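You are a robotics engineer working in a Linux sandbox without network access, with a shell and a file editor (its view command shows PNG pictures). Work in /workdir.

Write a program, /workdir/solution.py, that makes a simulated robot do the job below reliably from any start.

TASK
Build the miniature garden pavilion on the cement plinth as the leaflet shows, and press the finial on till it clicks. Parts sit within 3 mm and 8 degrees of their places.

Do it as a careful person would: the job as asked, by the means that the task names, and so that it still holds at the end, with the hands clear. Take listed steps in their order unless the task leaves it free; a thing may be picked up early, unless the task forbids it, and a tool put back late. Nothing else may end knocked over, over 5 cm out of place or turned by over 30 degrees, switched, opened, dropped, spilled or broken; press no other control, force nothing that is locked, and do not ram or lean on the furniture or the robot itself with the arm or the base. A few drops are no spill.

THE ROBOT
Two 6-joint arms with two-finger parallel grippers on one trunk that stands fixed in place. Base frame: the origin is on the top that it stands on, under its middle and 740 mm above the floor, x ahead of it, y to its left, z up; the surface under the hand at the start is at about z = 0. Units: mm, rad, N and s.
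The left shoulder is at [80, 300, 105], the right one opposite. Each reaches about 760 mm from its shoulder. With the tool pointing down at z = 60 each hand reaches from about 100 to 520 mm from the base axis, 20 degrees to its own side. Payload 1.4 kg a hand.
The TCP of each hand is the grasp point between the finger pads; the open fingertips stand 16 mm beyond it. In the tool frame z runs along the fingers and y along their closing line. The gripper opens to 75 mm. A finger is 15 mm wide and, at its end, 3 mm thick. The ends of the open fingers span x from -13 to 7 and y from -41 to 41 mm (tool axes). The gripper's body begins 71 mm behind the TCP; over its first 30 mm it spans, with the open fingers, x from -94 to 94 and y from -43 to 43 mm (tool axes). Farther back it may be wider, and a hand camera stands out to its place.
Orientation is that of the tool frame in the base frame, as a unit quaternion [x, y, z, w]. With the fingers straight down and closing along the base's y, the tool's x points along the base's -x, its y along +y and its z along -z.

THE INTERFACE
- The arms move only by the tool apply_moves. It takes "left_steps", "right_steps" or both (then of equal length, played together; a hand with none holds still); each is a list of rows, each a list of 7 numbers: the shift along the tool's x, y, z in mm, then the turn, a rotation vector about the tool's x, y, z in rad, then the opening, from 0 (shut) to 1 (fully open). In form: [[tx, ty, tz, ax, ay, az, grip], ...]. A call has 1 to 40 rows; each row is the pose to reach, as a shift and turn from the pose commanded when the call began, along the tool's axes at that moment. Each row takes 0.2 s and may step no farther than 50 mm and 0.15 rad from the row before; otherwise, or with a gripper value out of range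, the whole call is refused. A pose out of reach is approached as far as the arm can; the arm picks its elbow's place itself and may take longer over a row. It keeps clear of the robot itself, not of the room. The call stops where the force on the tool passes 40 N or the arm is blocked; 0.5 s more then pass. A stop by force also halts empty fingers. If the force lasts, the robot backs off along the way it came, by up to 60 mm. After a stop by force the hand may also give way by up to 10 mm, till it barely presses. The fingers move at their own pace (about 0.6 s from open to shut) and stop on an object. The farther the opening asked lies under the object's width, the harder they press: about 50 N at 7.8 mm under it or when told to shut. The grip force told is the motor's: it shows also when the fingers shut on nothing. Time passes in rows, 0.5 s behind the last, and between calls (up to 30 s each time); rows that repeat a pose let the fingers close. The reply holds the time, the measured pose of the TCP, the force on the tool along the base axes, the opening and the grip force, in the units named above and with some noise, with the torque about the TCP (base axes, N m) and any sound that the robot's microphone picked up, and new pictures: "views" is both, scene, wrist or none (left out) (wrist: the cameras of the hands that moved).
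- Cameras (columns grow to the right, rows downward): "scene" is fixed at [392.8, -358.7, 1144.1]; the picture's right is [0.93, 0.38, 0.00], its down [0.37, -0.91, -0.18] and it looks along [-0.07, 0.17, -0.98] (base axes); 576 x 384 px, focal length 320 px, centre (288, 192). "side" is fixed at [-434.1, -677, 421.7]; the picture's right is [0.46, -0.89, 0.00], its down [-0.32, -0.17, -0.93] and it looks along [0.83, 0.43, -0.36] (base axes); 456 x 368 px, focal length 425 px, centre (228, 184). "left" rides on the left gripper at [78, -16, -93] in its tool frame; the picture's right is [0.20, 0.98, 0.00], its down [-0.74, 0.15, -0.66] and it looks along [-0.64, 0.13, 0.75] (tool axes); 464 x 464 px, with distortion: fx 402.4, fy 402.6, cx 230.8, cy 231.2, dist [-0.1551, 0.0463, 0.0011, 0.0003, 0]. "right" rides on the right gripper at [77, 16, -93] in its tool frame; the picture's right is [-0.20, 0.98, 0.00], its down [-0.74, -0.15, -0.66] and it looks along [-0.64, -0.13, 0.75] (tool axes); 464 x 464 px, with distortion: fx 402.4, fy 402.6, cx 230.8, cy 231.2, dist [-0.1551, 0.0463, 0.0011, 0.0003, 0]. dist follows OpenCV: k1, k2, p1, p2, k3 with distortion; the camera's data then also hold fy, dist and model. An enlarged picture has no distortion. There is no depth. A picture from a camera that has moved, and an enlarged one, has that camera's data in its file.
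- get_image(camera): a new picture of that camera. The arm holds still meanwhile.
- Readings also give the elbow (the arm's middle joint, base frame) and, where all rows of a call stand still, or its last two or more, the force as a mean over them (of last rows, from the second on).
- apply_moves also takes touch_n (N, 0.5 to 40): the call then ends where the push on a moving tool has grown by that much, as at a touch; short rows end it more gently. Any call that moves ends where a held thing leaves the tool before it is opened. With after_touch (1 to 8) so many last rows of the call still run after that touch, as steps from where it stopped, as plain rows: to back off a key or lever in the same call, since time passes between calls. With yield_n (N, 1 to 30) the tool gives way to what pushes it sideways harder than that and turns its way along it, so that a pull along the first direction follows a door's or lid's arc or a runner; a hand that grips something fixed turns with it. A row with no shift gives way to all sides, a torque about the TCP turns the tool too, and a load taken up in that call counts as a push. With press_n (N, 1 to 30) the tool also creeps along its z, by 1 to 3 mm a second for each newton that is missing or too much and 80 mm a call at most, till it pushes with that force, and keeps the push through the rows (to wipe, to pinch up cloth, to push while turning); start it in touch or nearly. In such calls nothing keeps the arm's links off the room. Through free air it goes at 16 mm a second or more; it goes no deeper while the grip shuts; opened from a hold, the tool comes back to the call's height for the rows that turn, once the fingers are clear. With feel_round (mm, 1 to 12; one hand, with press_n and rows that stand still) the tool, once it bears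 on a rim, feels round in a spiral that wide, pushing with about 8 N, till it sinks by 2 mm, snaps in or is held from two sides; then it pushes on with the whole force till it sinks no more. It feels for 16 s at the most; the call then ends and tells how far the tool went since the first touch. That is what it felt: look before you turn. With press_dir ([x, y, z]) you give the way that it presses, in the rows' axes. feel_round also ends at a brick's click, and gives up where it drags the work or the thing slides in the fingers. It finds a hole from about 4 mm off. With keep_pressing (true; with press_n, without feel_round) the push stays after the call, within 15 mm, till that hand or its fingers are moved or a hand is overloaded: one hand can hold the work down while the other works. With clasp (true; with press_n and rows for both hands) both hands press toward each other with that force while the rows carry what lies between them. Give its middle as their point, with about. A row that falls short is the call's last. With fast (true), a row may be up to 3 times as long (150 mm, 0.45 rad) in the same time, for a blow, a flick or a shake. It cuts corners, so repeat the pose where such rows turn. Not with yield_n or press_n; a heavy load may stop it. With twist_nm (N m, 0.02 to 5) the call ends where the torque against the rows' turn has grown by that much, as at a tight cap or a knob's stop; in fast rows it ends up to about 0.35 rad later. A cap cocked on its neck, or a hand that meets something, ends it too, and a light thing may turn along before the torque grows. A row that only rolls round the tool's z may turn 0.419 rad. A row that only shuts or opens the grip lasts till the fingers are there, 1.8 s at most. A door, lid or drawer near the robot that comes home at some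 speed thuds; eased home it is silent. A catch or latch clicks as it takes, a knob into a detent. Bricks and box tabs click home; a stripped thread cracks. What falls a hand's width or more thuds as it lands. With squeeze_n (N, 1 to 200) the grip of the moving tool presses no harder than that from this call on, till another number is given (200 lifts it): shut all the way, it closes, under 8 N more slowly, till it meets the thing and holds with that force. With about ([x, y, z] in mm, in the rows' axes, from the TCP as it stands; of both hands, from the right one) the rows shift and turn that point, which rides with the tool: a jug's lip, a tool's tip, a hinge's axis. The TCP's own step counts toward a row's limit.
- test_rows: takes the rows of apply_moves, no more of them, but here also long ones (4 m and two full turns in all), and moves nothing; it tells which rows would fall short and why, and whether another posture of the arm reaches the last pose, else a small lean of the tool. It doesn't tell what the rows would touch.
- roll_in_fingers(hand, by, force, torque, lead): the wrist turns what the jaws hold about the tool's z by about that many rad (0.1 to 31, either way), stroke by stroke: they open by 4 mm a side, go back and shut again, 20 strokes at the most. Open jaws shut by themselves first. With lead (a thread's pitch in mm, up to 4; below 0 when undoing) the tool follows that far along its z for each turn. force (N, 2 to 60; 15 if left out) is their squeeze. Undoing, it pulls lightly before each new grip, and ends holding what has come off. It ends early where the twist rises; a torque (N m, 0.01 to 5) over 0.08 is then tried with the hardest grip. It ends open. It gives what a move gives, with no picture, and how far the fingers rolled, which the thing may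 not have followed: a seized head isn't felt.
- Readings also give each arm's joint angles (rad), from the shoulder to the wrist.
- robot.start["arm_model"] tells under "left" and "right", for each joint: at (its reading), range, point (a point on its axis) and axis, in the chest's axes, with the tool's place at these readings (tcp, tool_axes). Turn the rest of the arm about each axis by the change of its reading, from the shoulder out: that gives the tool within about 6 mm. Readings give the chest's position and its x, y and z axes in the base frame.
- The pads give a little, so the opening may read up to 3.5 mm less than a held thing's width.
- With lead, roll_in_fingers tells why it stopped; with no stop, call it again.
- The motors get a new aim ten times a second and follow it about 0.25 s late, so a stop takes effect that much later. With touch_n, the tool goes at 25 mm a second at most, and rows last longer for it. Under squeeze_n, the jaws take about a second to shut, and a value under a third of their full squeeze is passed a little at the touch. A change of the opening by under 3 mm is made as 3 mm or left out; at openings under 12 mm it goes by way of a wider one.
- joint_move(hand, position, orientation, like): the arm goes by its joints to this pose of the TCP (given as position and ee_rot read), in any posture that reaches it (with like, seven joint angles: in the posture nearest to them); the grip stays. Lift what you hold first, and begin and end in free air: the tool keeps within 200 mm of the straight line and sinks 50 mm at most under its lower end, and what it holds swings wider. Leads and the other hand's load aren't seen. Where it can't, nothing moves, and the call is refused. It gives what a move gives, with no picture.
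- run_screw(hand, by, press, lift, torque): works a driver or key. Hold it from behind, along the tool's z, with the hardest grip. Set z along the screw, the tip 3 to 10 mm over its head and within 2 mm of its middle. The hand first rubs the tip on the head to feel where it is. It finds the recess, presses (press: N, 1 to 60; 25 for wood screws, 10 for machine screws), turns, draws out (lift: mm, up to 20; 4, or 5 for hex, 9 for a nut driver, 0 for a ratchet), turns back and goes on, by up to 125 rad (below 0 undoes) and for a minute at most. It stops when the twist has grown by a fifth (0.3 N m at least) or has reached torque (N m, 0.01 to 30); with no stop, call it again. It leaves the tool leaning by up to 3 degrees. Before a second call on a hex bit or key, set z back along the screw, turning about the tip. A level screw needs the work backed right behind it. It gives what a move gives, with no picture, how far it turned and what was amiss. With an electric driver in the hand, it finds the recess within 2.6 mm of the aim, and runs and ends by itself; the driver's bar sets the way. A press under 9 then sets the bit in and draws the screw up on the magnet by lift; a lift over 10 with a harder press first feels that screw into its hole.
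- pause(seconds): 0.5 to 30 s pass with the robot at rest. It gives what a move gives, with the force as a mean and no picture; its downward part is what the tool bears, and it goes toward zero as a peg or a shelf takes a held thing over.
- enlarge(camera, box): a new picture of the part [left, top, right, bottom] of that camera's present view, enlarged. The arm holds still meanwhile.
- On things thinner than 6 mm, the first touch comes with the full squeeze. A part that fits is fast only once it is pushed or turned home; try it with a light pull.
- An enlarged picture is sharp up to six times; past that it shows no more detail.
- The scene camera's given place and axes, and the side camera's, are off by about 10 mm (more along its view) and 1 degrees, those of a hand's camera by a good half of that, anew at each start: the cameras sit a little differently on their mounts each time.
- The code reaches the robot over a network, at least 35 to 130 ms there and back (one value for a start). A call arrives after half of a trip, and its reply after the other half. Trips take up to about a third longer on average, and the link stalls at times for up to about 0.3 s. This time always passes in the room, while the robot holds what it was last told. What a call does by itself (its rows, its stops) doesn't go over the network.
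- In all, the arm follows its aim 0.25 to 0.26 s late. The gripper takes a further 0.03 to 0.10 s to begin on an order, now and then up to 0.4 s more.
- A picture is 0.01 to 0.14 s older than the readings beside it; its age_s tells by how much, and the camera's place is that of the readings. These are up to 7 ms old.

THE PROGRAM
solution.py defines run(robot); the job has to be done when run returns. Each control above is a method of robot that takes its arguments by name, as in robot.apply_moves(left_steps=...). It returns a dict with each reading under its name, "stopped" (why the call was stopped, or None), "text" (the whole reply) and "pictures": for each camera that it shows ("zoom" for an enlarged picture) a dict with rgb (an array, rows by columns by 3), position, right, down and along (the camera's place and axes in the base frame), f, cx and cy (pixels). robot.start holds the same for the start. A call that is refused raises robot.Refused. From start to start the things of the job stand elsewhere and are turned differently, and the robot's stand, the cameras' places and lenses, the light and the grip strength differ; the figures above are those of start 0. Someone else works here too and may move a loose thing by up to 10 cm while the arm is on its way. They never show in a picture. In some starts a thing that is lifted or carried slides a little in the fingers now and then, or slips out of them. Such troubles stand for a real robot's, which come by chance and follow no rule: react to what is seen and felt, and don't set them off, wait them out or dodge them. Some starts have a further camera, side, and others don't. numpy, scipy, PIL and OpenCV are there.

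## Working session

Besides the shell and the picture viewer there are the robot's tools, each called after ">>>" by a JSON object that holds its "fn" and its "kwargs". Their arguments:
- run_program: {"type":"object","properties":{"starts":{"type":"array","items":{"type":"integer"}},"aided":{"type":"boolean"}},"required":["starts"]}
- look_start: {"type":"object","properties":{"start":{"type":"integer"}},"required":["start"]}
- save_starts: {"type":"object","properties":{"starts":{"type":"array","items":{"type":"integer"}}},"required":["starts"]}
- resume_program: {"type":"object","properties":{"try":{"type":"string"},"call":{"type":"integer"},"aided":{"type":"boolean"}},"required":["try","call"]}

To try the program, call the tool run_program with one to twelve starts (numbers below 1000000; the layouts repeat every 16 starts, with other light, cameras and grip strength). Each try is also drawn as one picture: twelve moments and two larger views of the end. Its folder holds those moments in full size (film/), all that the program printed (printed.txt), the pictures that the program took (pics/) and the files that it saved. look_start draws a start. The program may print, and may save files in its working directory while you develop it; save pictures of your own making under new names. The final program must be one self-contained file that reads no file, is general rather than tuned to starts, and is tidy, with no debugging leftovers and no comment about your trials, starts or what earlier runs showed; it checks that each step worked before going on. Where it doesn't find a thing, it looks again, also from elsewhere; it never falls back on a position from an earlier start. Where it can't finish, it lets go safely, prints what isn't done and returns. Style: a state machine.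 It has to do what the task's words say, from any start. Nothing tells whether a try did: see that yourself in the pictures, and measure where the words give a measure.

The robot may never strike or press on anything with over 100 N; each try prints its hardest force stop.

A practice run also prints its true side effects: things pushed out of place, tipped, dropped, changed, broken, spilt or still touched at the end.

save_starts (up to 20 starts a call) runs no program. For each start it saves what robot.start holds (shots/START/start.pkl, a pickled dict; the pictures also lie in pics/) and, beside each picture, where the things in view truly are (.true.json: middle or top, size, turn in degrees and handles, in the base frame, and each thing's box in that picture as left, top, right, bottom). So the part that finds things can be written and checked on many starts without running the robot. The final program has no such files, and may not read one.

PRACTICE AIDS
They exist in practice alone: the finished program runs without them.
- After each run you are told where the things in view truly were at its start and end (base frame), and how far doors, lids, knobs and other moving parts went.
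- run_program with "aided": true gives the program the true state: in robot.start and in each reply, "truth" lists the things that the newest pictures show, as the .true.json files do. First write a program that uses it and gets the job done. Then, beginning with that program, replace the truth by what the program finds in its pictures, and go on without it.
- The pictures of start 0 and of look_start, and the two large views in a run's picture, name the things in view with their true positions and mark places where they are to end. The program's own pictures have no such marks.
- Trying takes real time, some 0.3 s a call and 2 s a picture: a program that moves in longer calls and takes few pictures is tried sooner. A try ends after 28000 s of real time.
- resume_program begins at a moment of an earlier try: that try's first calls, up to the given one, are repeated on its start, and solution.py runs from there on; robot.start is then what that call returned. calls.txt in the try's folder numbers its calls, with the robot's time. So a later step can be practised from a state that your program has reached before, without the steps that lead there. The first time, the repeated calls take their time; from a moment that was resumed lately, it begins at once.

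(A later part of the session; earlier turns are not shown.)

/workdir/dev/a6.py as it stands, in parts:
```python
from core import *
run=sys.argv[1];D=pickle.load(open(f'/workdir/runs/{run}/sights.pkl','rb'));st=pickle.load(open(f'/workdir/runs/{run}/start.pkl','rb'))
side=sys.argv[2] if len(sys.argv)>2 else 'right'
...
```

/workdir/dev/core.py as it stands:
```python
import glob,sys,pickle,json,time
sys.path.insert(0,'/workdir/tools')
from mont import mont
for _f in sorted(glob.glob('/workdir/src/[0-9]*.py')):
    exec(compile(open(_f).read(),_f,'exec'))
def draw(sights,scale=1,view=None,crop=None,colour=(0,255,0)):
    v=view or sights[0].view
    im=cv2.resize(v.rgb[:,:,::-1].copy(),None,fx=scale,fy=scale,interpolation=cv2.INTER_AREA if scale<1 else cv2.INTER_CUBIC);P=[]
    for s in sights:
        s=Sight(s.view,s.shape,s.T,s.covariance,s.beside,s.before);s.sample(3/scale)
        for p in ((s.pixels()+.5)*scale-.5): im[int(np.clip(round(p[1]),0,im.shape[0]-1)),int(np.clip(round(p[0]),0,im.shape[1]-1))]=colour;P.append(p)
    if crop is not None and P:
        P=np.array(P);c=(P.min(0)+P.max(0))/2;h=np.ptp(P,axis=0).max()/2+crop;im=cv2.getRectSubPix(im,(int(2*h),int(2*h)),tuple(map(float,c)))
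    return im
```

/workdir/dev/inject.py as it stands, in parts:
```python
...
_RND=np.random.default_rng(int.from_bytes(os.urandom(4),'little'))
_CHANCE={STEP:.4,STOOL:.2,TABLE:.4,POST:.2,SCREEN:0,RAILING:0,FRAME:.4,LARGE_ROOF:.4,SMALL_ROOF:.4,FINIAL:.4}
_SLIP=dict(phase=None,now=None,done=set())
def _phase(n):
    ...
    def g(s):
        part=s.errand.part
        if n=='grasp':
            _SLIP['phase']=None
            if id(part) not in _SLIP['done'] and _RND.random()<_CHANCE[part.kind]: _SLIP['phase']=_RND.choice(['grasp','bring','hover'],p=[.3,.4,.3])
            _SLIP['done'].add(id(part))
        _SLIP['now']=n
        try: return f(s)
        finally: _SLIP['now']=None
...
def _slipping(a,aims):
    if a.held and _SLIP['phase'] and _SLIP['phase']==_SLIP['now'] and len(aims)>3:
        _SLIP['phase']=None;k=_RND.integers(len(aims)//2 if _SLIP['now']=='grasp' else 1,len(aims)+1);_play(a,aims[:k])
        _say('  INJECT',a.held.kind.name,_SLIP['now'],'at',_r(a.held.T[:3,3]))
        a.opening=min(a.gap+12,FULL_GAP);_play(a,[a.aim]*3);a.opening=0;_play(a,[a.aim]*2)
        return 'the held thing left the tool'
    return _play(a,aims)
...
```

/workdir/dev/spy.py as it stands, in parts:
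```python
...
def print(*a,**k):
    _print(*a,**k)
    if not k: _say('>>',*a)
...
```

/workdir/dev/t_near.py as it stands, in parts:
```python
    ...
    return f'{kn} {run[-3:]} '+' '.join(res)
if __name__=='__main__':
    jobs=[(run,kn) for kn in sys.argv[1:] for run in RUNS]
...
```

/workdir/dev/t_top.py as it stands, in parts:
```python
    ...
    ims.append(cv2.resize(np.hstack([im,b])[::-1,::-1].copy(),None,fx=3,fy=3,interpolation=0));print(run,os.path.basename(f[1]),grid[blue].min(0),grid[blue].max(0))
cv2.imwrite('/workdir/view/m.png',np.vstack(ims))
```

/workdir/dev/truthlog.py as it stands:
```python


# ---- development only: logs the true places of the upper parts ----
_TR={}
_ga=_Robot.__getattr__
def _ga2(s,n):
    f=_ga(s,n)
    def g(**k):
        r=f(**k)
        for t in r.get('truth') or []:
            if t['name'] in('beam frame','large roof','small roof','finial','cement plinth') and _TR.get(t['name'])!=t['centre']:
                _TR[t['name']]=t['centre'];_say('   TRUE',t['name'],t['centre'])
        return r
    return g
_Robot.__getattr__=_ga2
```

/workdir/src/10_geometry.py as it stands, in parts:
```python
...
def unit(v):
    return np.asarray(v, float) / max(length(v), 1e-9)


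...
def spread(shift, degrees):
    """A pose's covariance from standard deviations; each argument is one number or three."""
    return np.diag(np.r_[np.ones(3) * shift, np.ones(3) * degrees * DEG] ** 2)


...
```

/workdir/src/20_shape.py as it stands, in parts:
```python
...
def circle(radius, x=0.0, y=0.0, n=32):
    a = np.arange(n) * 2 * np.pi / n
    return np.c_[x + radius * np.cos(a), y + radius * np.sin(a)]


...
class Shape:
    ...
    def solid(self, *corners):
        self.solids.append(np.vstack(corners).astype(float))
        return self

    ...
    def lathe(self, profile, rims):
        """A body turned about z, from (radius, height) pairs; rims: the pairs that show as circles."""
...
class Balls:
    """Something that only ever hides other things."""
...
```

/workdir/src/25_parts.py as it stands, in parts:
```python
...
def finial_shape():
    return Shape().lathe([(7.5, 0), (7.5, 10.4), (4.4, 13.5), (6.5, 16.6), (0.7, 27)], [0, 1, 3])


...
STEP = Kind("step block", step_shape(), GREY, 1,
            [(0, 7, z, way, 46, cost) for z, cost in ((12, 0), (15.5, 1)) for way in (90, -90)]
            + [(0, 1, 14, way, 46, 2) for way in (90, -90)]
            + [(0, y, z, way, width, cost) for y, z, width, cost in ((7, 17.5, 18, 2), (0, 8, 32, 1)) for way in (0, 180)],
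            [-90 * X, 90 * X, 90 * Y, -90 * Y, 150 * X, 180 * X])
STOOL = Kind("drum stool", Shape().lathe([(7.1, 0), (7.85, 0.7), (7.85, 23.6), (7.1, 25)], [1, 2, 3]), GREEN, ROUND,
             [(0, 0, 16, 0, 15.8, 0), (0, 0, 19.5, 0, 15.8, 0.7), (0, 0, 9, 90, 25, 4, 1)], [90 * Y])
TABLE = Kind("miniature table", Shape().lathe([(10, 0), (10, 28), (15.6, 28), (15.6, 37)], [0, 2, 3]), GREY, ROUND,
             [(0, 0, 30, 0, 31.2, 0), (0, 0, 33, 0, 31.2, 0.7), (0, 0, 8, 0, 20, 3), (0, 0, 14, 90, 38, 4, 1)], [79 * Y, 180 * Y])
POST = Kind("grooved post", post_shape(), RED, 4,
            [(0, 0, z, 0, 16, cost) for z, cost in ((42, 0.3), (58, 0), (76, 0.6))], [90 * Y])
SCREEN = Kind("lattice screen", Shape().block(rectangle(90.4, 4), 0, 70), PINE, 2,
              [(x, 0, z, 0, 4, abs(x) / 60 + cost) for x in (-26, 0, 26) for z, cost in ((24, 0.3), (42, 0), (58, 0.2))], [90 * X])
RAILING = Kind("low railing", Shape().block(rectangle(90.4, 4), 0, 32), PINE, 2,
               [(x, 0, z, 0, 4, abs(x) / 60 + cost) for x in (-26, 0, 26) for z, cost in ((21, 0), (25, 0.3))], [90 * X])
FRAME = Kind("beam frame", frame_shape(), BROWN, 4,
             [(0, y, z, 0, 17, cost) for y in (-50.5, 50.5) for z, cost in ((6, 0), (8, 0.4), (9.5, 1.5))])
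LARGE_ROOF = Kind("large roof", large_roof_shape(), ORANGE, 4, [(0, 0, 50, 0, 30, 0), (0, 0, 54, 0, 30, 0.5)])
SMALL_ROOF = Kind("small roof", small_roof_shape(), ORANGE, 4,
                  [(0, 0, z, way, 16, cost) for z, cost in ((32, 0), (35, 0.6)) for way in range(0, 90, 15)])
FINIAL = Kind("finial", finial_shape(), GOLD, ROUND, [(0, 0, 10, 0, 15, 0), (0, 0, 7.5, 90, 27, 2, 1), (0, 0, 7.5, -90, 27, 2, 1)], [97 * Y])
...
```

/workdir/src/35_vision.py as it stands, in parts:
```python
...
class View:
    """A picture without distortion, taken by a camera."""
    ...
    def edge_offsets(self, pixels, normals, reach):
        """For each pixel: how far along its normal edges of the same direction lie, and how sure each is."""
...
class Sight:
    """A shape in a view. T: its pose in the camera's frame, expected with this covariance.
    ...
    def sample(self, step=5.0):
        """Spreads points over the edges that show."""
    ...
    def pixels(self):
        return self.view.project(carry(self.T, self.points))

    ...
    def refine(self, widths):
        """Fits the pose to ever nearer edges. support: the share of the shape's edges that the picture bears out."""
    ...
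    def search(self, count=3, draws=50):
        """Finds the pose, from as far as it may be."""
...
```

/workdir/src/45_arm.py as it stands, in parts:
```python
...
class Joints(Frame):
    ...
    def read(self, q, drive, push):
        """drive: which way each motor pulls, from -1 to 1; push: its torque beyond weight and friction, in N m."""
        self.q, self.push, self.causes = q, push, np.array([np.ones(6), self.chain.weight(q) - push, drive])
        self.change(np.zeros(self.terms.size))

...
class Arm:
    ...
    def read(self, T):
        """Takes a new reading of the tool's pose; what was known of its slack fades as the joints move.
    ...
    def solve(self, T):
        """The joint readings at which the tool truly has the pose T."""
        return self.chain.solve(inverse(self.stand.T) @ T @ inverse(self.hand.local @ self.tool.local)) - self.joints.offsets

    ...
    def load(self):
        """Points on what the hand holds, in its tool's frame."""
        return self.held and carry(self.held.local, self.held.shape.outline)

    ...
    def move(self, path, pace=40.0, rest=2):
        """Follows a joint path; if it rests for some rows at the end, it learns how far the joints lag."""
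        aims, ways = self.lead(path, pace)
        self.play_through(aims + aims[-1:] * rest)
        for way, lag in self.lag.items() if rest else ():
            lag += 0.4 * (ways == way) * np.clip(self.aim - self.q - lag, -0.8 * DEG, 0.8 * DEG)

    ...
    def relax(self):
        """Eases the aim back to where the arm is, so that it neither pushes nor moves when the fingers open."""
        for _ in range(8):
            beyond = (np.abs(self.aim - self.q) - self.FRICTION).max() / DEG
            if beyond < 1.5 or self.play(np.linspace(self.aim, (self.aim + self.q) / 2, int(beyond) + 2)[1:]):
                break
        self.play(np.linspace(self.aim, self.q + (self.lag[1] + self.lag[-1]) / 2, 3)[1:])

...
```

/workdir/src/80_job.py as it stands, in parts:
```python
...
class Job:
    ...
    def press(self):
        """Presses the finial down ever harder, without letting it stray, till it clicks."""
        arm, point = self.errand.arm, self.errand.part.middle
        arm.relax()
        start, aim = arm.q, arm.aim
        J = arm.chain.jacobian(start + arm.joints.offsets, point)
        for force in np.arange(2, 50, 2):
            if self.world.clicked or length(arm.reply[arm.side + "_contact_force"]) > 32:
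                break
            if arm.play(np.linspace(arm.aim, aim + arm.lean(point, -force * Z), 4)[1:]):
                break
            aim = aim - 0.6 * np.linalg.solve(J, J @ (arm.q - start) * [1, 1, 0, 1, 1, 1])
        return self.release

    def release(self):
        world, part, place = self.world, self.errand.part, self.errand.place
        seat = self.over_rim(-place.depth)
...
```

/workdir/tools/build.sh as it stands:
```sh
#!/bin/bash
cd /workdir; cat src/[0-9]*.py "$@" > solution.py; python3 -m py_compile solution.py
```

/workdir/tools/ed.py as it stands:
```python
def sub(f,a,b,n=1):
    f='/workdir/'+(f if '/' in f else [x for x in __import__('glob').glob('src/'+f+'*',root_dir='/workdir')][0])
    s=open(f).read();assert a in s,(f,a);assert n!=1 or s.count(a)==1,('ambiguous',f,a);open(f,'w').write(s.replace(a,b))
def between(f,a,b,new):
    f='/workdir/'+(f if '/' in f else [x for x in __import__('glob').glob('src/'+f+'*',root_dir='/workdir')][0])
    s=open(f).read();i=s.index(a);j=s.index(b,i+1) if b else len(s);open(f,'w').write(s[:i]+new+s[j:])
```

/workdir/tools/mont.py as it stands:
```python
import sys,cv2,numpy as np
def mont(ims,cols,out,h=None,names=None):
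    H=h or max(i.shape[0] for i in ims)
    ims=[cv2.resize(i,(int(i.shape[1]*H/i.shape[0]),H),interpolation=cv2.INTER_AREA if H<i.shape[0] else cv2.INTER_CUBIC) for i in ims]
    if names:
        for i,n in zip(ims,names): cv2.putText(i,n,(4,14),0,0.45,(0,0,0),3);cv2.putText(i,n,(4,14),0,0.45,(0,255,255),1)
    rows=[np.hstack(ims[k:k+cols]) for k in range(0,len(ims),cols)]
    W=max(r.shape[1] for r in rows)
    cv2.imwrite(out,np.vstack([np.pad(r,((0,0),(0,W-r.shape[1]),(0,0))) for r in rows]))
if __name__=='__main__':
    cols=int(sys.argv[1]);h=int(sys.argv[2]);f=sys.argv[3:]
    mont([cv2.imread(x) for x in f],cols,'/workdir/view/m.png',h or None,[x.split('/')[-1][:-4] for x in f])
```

```bash
cd /workdir/dev; cat > t_fin.py <<'E'
from core import *
import types
def sights(run,name):
    out=[]
    for s in pickle.load(open(f'/workdir/runs/{run}/sights.pkl','rb')):
        if s['name']!=name: continue
        im=cv2.imread(f'/workdir/runs/{run}/r{s["n"]:03d}.jpg')
        if im is None: continue
        cam=types.SimpleNamespace(T=s['camera'],cast=np.zeros(2))
        v=View(dict(rgb=im[:,:,::-1],f=s['f'],cx=s['centre'][0]+.5,cy=s['centre'][1]+.5),cam)
        out.append((s,v))
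    return out
def cov(lst):
    r=[]
    for a,T,h in lst:
        if isinstance(a,str): a=eval(a)
        elif isinstance(a,tuple): a=Balls(*a)
        else:
            b=Shape()
            for x in a: b.solid(x)
            a=b
        r.append((a,T,h))
    return r
if __name__=='__main__':
    ims=[]
    for run,ns in ('051_start163',(395,396,408,425)),('051_start160',None),('051_start165',None):
        L=sights(run,'finial')
        L=[x for x in L if x[0]['n'] in ns] if ns else L[3:14:3]
        for s,v in L:
            g=Sight(v,FINIAL.shape,s['T'],s['cov'],cov(s['beside']),cov(s['before']));g.refine((1.2,));g.sample(2)
            px=g.pixels();off,sure=v.edge_offsets(px,g.normals,4);w=(sure/(1+(off/1.6)**2)**2).max(1)
            c=px.mean(0).round().astype(int);k=5;h=48
            im=cv2.resize(cv2.getRectSubPix(v.rgb[:,:,::-1].copy(),(2*h+1,2*h+1),tuple(map(float,c))),None,fx=k,fy=k,interpolation=cv2.INTER_CUBIC)
            for p,x in zip(px,w): cv2.circle(im,tuple(((p-c+h+.5)*k).astype(int)),2,(0,int(255*x),int(255*(1-x))),-1)
            cv2.putText(im,f'{s["n"]} {g.merit:.2f}',(5,20),0,.6,(255,255,255));ims.append(im)
    while len(ims)%4: ims.append(ims[0]*0)
    cv2.imwrite('/workdir/view/m.png',np.vstack([np.hstack(ims[i:i+4]) for i in range(0,len(ims),4)]))
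E
python3 t_fin.py
```

```text
[ WARN:0@0.473] global loadsave.cpp:275 findDecoder imread_('/workdir/runs/051_start163/r399.jpg'): can't open/read file: check file path/integrity
[ WARN:0@0.863] global loadsave.cpp:275 findDecoder imread_('/workdir/runs/051_start160/r013.jpg'): can't open/read file: check file path/integrity
[ WARN:0@0.872] global loadsave.cpp:275 findDecoder imread_('/workdir/runs/051_start160/r016.jpg'): can't open/read file: check file path/integrity
[ WARN:0@0.881] global loadsave.cpp:275 findDecoder imread_('/workdir/runs/051_start160/r019.jpg'): can't open/read file: check file path/integrity
[ WARN:0@0.890] global loadsave.cpp:275 findDecoder imread_('/workdir/runs/051_start160/r345.jpg'): can't open/read file: check file path/integrity
[ WARN:0@1.202] global loadsave.cpp:275 findDecoder imread_('/workdir/runs/051_start165/r096.jpg'): can't open/read file: check file path/integrity
```

View /workdir/view/m.png

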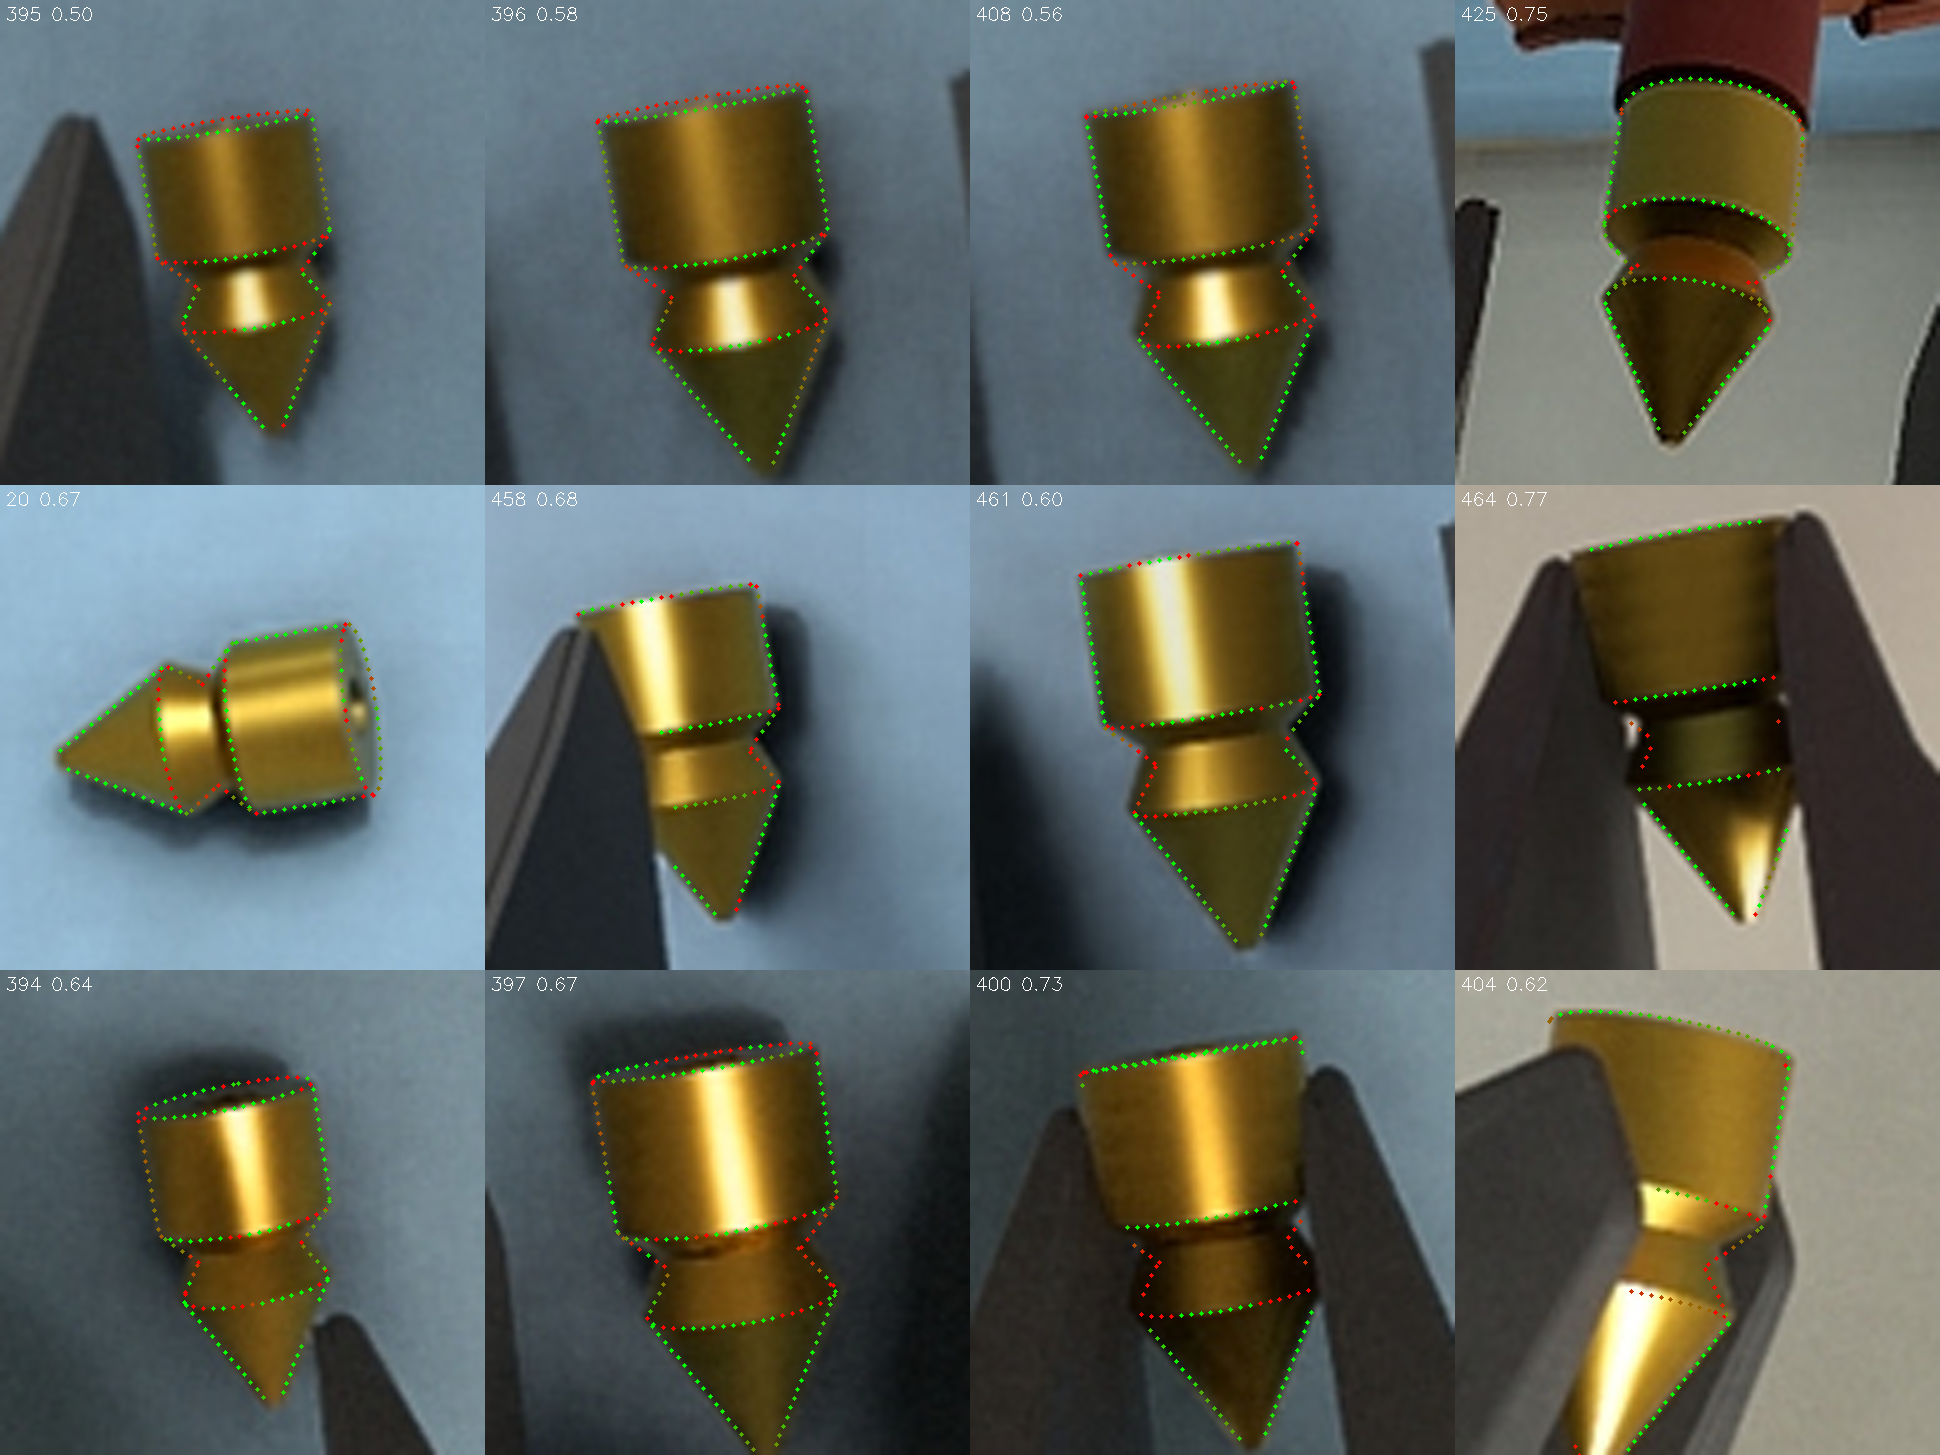

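```bash
cd /workdir/dev; cat > t_fit.py <<'E'
from t_fin import *
cv2.setLogLevel(0) if hasattr(cv2,'setLogLevel') else None
from multiprocessing import Pool
L=[]
for run in sorted(glob.glob('/workdir/runs/051_*')+glob.glob('/workdir/runs/050_*')):
    S=[x for x in sights(os.path.basename(run),'finial') if x[0]['ok'] and x[0]['T'][2,3]/x[0]['f']<.45]
    L+=[(s,v,cov(s['beside']),cov(s['before'])) for s,v in S[::4]]
print(len(L))
def score(p,rims=(0,1,3),full=False):
    sh=Shape().lathe([(p[0],0),(p[0],p[1]),(p[2],p[3]),(p[4],p[5]),(p[6],p[7])],list(rims));r=[]
    for s,v,a,b in L:
        g=Sight(v,sh,s['T'],spread((1,1,1),(1.5,1.5,1.5)),a,b);g.refine((1.8,1.2));r.append(g.support)
    return np.array(r) if full else np.mean(r)
if __name__=='__main__':
    p=np.array([7.5,10.4,4.4,13.5,6.5,16.6,.7,27]);best=score(p);print(best,np.percentile(score(p,full=True),[5,25,50]))
    with Pool(2) as pool:
      for step in .6,.4,.3,.2,.15:
        for k in range(1,8):
            c=[p+step*d*np.eye(8)[k] for d in (-1,1)];s=pool.map(score,c)
            if max(s)>best: best=max(s);p=c[np.argmax(s)]
        print(step,p.round(2),round(best,3),flush=True)
    print(np.percentile(score(p,full=True),[5,25,50]))
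    for rims in (0,1),(0,3),(0,),(0,1,2,3): print(rims,np.percentile(score(p,rims,True),[5,25,50]))
E
timeout 570 python3 t_fit.py 2>&1 | grep -v WARN
```

```text
Traceback (most recent call last):
  File "/workdir/dev/t_fit.py", line 6, in <module>
    S=[x for x in sights(os.path.basename(run),'finial') if x[0]['ok'] and x[0]['T'][2,3]/x[0]['f']<.45]
                         ^^
NameError: name 'os' is not defined. Did you forget to import 'os'?
```

```bash
cd /workdir/dev; sed -i '1a import os' t_fit.py; sed -i 's/^import types/import types,os/' t_fin.py; timeout 570 python3 t_fit.py 2>&1 | grep -v WARN
```

```text
110
0.6609544919300973 [0.51078675 0.59617746 0.66104779]
0.6 [ 7.5 10.4  5.  12.9  6.5 16.   0.7 27. ] 0.691
0.4 [ 7.5 10.   5.4 12.5  6.5 16.   0.7 27. ] 0.712
0.3 [ 7.5 10.   5.1 12.2  6.5 16.   0.7 27. ] 0.72
0.2 [ 7.5 10.   4.9 12.   6.7 16.   0.7 27. ] 0.724
0.15 [ 7.5  10.    4.9  12.    6.55 16.15  0.7  27.  ] 0.729
[0.59212802 0.67055659 0.73172692]
(0, 1) [0.61923018 0.68997789 0.75219447]
(0, 3) [0.59526951 0.69429769 0.76842327]
(0,) [0.6238876  0.72782304 0.80000387]
(0, 1, 2, 3) [0.57946486 0.64986357 0.71417463]
```

```bash
cd /workdir; PYTHONPATH=tools python3 - <<'E'
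from ed import *
sub('25','[(7.5, 0), (7.5, 10.4), (4.4, 13.5), (6.5, 16.6), (0.7, 27)]','[(7.5, 0), (7.5, 10), (5, 12), (6.5, 16), (0.7, 27)]')
E
cat > tools/merits.py <<'E'
import glob,re,sys,collections,numpy as np
D=collections.defaultdict(list);F=collections.Counter();N=collections.Counter()
for r in sys.argv[1:]:
  for f in glob.glob(f'runs/{r}_*/dev.txt'):
    st=None
    for l in open(f):
        m=re.search(r'\[(\w+)\] t=',l)
        if m: st=m[1]
        m=re.search(r' v\d+ ([a-z ]+?) (False |None )?m(-?[\d.]+) n(\d+)',l)
        if m and st in('pick','bring','check','set_down'):
            k=(m[1],st=='pick')
            if m[2]=='False ': F[k]+=1
            elif m[2]: N[k]+=1
            else: D[k].append(float(m[3]))
for k in sorted(D): print(k,len(D[k]),np.percentile(D[k],[2,10,50,90]).round(2),'False',F[k],'None',N[k])
E
python3 tools/merits.py 047 048 050 051; grep -h ">> [a-z_]*:" runs/04[78]*/dev.txt runs/05[01]*/dev.txt | sed 's/.*>> //' | cut -c1-70 | sort | uniq -c | sort -rn
```

```text
('beam frame', False) 711 [0.52 0.64 0.78 0.87] False 10 None 40
('beam frame', True) 183 [0.75 0.77 0.85 0.9 ] False 2 None 0
('drum stool', False) 988 [0.5  0.58 0.71 0.82] False 12 None 0
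('drum stool', True) 365 [0.6  0.64 0.73 0.81] False 3 None 0
('finial', False) 445 [0.49 0.54 0.65 0.78] False 14 None 2
('finial', True) 376 [0.52 0.57 0.68 0.76] False 3 None 0
('grooved post', False) 9869 [0.57 0.67 0.8  0.9 ] False 179 None 66
('grooved post', True) 687 [0.63 0.67 0.75 0.83] False 0 None 0
('large roof', False) 1241 [0.63 0.73 0.84 0.94] False 14 None 1
('large roof', True) 201 [0.65 0.8  0.87 0.92] False 0 None 0
('lattice screen', False) 744 [0.53 0.64 0.79 0.88] False 3 None 0
('lattice screen', True) 167 [0.65 0.71 0.83 0.89] False 0 None 0
('low railing', False) 1282 [0.55 0.64 0.75 0.85] False 4 None 0
('low railing', True) 362 [0.54 0.61 0.73 0.86] False 1 None 0
('miniature table', False) 535 [0.61 0.67 0.78 0.9 ] False 1 None 0
('miniature table', True) 165 [0.72 0.76 0.84 0.91] False 2 None 0
('parts holder', True) 991 [0.8  0.87 0.94 0.98] False 0 None 0
('plinth', False) 7226 [0.58 0.67 0.79 0.88] False 37 None 56
('plinth', True) 8 [0.65 0.67 0.83 0.91] False 0 None 4
('small roof', False) 994 [0.57 0.65 0.75 0.82] False 0 None 6
('small roof', True) 194 [0.62 0.68 0.77 0.84] False 4 None 1
('step block', False) 558 [0.54 0.61 0.75 0.9 ] False 12 None 1
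('step block', True) 282 [0.73 0.78 0.86 0.92] False 3 None 0
      9 choose: neither hand can bring the finial to its place
      8 choose: neither hand can bring the step block to its place
      3 withdraw: the lattice screen does not go into its place
      3 pick: the small roof is not where it was
      2 pick: the large roof is not where it was
      1 withdraw: the low railing does not go into its place
      1 withdraw: the beam frame has left its place
      1 recover: the right arm was stopped: stopped in row 5 (right hand): the
      1 reach: the low railing is not under the fingers
      1 reach: the finial is not at the fingers
      1 reach: the beam frame is not under the fingers
      1 pull: the plinth is not where it was drawn to
      1 pick: the step block is not where it was
      1 pick: the right arm was stopped: row 24 (row 24: the arm would meet th
      1 pick: the miniature table is not where it was
      1 pick: the finial is not where it was
      1 pick: the beam frame is not where it was
      1 grasp: the right arm was stopped: stopped in row 9 (right hand): the h
      1 grasp: the right arm was stopped: stopped in row 8 (right hand): the h
      1 grasp: the right arm was stopped: stopped in row 11 (right hand): the 
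      1 calibrate: the left arm was stopped: row 24 (row 24: the arm would mee
      1 bring: the right arm was stopped: stopped in row 8 (right hand): the h
      1 bring: the right arm was stopped: stopped in row 7 (right hand): the h
      1 bring: the right arm was stopped: row 6 (row 6: joint 4 at its end (1 
      1 bring: the plinth is not where it was
      1 bring: the left arm was stopped: stopped in row 7 (left hand): the hel
      1 bring: the left arm was stopped: stopped in row 4 (left hand): the hel
```

```bash
cd /workdir/dev; cat > t_crop.py <<'E'
from t_fin import *
ims=[];rnd=np.random.default_rng(int(sys.argv[1]))
for kn in sys.argv[2:]:
    kind=globals()[kn]
    for run in '051_start160','051_start162','051_start165','051_start166':
        L=[x for x in sights(run,kind.name) if x[0]['ok'] and x[0]['T'][2,3]/x[0]['f']<.5]
        s,v=L[rnd.integers(len(L))]
        g=Sight(v,kind.shape,s['T'],s['cov'],cov(s['beside']),cov(s['before']));g.refine((1.2,));g.sample(2)
        px=g.pixels();off,sure=v.edge_offsets(px,g.normals,4);w=(sure/(1+(off/1.6)**2)**2).max(1)
        c=((px.min(0)+px.max(0))/2).round().astype(int);h=int(np.ptp(px,axis=0).max()/2+8);k=460/(2*h+1)
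        im=cv2.resize(cv2.getRectSubPix(v.rgb[:,:,::-1].copy(),(2*h+1,2*h+1),tuple(map(float,c))),(460,460),interpolation=cv2.INTER_CUBIC)
        for p,x in zip(px,w): cv2.circle(im,tuple(((p-c+h+.5)*k).astype(int)),1,(0,int(255*x),int(255*(1-x))),-1)
        cv2.putText(im,f'{s["n"]} {g.merit:.2f}',(5,20),0,.6,(255,255,255));ims.append(im)
cv2.imwrite('/workdir/view/m.png',np.vstack([np.hstack(ims[i:i+4]) for i in range(0,len(ims),4)]))
E
python3 t_crop.py 0 STOOL SMALL_ROOF RAILING 2>&1 | grep -v WARN
```

```text
(no output)
```

View /workdir/view/m.png

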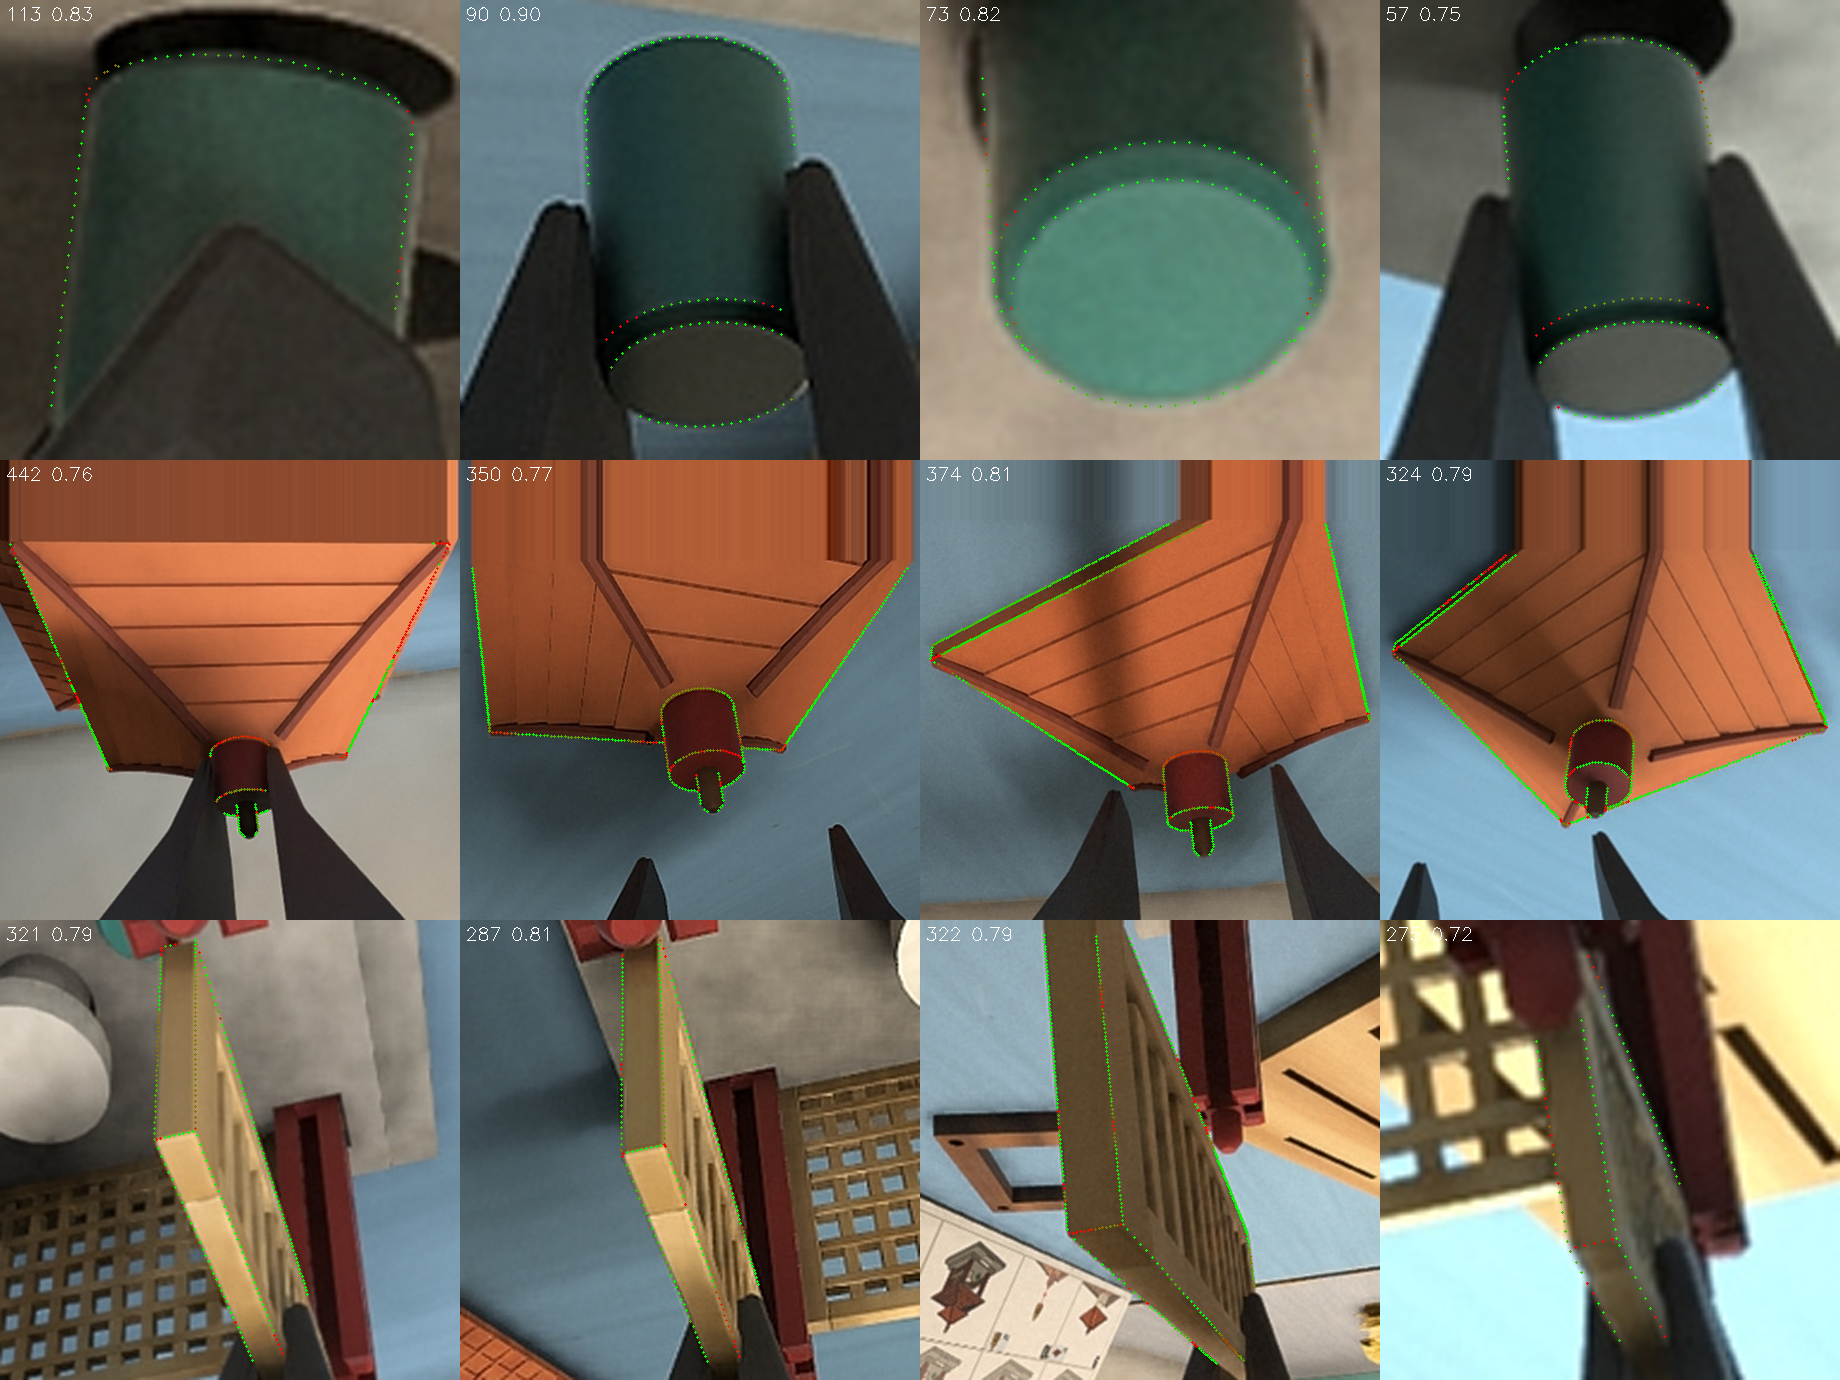

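```bash
cd /workdir; PYTHONPATH=tools python3 - <<'E'
from ed import *
sub('80','''            aim = aim - 0.6 * np.linalg.solve(J, J @ (arm.q - start) * [1, 1, 0, 1, 1, 1])
        return self.release
''','''            aim = aim - 0.6 * np.linalg.solve(J, J @ (arm.q - start) * [1, 1, 0, 1, 1, 1])
        arm.relax()
        arm.move([start + np.linalg.solve(J, np.r_[unit((arm.chain.base - point)[:2]), np.zeros(4)])], 0.7, 3)
        return self.release
''')
sub('80','''"""Presses the finial down ever harder, without letting it stray, till it clicks."""''','''"""Presses the finial down ever harder, without letting it stray, till it clicks. As that carries the roofs
        to the far side of their play, it then draws them back to a millimetre short of where they were."""''')
E
tools/build.sh dev/spy.py dev/truthlog.py
```

```text
(no output)
```

>>> {"fn": "resume_program", "kwargs": {"try": "051_start167", "call": 766, "aided": true}}

```text
start 167: the program ran to its end; ended at 1298 s after 176 calls; force stops 0; side effects: none; picture: runs/054_start167/film.png
truly, at the start (base frame, mm): cement plinth middle [411.0, -75.0, 15.0], turned -96.0 degrees; step block middle [205.0, 16.0, 10.0], turned -164.0 degrees; miniature table middle [162.0, -341.0, 19.0], turned 64.0 degrees; drum stool middle [325.0, -233.0, 13.0], turned 107.0 degrees; drum stool middle [439.0, -465.0, 13.0], turned 80.0 degrees; grooved post middle [200.0, 276.0, 56.0], turned -92.0 degrees; grooved post middle [198.0, 216.0, 56.0], turned -92.0 degrees; grooved post middle [196.0, 156.0, 56.0], turned -92.0 degrees; grooved post middle [194.0, 96.0, 56.0], turned -92.0 degrees; low railing middle [249.0, 240.0, 22.0], turned -92.0 degrees; low railing middle [245.0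, 130.0, 22.0], turned -92.0 degrees; lattice screen middle [289.0, 183.0, 41.0], turned -92.0 degrees; beam frame middle [425.0, 212.0, 6.0], turned 122.0 degrees; large roof middle [372.0, -346.0, 32.0], turned -96.0 degrees; small roof middle [313.0, -522.0, 25.0], turned -118.0 degrees; finial middle [550.0, -195.0, 7.0], turned -75.0 degrees
truly, at the end (base frame, mm): cement plinth middle [411.0, -74.0, 15.0], turned -96.0 degrees; step block middle [339.0, -67.0, 17.0], turned -96.0 degrees; miniature table middle [430.0, -77.0, 37.0], turned 37.0 degrees; grooved post middle [470.0, -131.0, 68.0], turned 174.0 degrees; grooved post middle [381.0, -21.0, 68.0], turned -96.0 degrees; grooved post middle [481.0, -31.0, 68.0], turned 174.0 degrees; low railing middle [421.0, -126.0, 46.0], turned 173.0 degrees; low railing middle [431.0, -26.0, 46.0], turned 174.0 degrees; lattice screen middle [475.0, -81.0, 65.0], turned -96.0 degrees; beam frame middle [426.0, -76.0, 116.0], turned 84.0 degrees; large roof middle [427.0, -76.0, 146.0], turned -96.0 degrees; small roof middle [426.0, -77.0, 196.0], turned -96.0 degrees; finial middle [426.0, -77.0, 225.0], turned -169.0 degrees
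The large roof is in its place.
The small roof is in its place.
The finial is in its place.
The pavilion is built, and the finial has clicked on.
```

```bash
cd /workdir; d=$(ls -d runs/* | tail -1); grep " finial m" $d/dev.txt | awk '{printf "%s ",$4}'; echo; grep -v " v[0-9]\|picture moved\|runup\| lean (" $d/dev.txt | cut -c1-150 | tail -42
```

```text
m0.75 m0.77 m0.68 m0.57 m0.65 m0.58 m0.61 m0.65 m0.63 m0.71 m0.50 m0.55 m0.61 m0.69 m0.67 m0.71 m0.71 m0.75 m0.77 m0.82 m0.75 m0.80 m0.77 m0.76 m0.74 m0.84 m0.75 m0.88 m0.73 m0.85 m0.69 m0.76 m0.73 m0.81 m0.71 
 126    TRUE finial [427.0, -75.0, 234.0]
 129    TRUE finial [427.0, -77.0, 238.0]
 131    TRUE large roof [427.0, -76.0, 146.0]
 131    TRUE finial [428.0, -76.0, 226.0]
 133   dip ->sink call=917 (0.0 0.2 -7.5 -0.3 1.6 0.3) F(0.5 -0.2 1.6) 
 135    TRUE small roof [427.0, -76.0, 195.0]
 135    TRUE finial [427.0, -76.0, 226.0]
 137   sink ->press call=920 (0.4 0.2 -7.6 -0.0 -0.5 -0.3) F(2.4 0.4 2.2) 
 137 [press] t=1257 call=920 rss 258
 142    TRUE beam frame [427.0, -76.0, 116.0]
 142    TRUE small roof [428.0, -75.0, 195.0]
 142    TRUE finial [428.0, -75.0, 226.0]
 143    TRUE beam frame [428.0, -75.0, 116.0]
 143    TRUE large roof [428.0, -76.0, 146.0]
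 143    TRUE small roof [429.0, -75.0, 195.0]
 143    TRUE finial [429.0, -75.0, 226.0]
 145    TRUE large roof [428.0, -75.0, 146.0]
 145    TRUE finial [429.0, -75.0, 225.0]
 146    TRUE large roof [429.0, -75.0, 146.0]
 147    TRUE finial [430.0, -75.0, 225.0]
 148   SOUND ['heard: snap']
 148   !! apply_moves None {'heard': 'snap'}
 148    TRUE large roof [428.0, -75.0, 146.0]
 148    TRUE finial [429.0, -75.0, 224.0]
 152    TRUE cement plinth [411.0, -74.0, 15.0]
 152    TRUE large roof [429.0, -75.0, 146.0]
 152    TRUE finial [429.0, -75.0, 225.0]
 154    TRUE small roof [429.0, -75.0, 196.0]
 162    TRUE beam frame [426.0, -76.0, 116.0]
 162    TRUE large roof [427.0, -76.0, 146.0]
 162    TRUE small roof [426.0, -77.0, 196.0]
 162    TRUE finial [427.0, -77.0, 225.0]
 164    TRUE finial [426.0, -77.0, 225.0]
 164   grip 26 25.5
 164 [check] t=1288 call=938 rss 258
 166 >> The finial is in its place.
 166   checked (0.6 2.0 -0.3 -0.5 0.2 -0.0) at (433.9 -82.7 224.5)
 166 [choose] t=1288 call=940 rss 258
 166 [put_away] t=1288 call=940 rss 258
 168 [report] t=1298 call=942 rss 258
 168 >> The pavilion is built, and the finial has clicked on.
 168 END 942 calls 1 tries rss 258
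```

```bash
cd /workdir; python3 - <<'E'
s=open('dev/inject.py').read()
s=s.replace("_CHANCE={STEP:.4,STOOL:.2,TABLE:.4,POST:.2,SCREEN:0,RAILING:0,FRAME:.4,LARGE_ROOF:.4,SMALL_ROOF:.4,FINIAL:.4}","_CHANCE={STEP:.3,STOOL:.2,TABLE:.3,POST:.3,SCREEN:0,RAILING:0,FRAME:.5,LARGE_ROOF:.5,SMALL_ROOF:.5,FINIAL:.5}")
s=s.replace("p=[.3,.4,.3]","p=[.45,.55,0]")
s=s.replace("k=_RND.integers(len(aims)//2 if _SLIP['now']=='grasp' else 1,len(aims)+1)","k=_RND.integers(len(aims)//2,len(aims)+1) if _SLIP['now']=='grasp' else _RND.integers(1,min(len(aims),9))")
open('dev/inject.py','w').write(s)
E
rm -f resume.txt; tools/build.sh dev/spy.py dev/inject.py; for r in runs/00* runs/01* runs/02* runs/03*; do rm -rf $r/pics $r/r*.jpg; done; du -sh runs
```

```text
32G	runs
```

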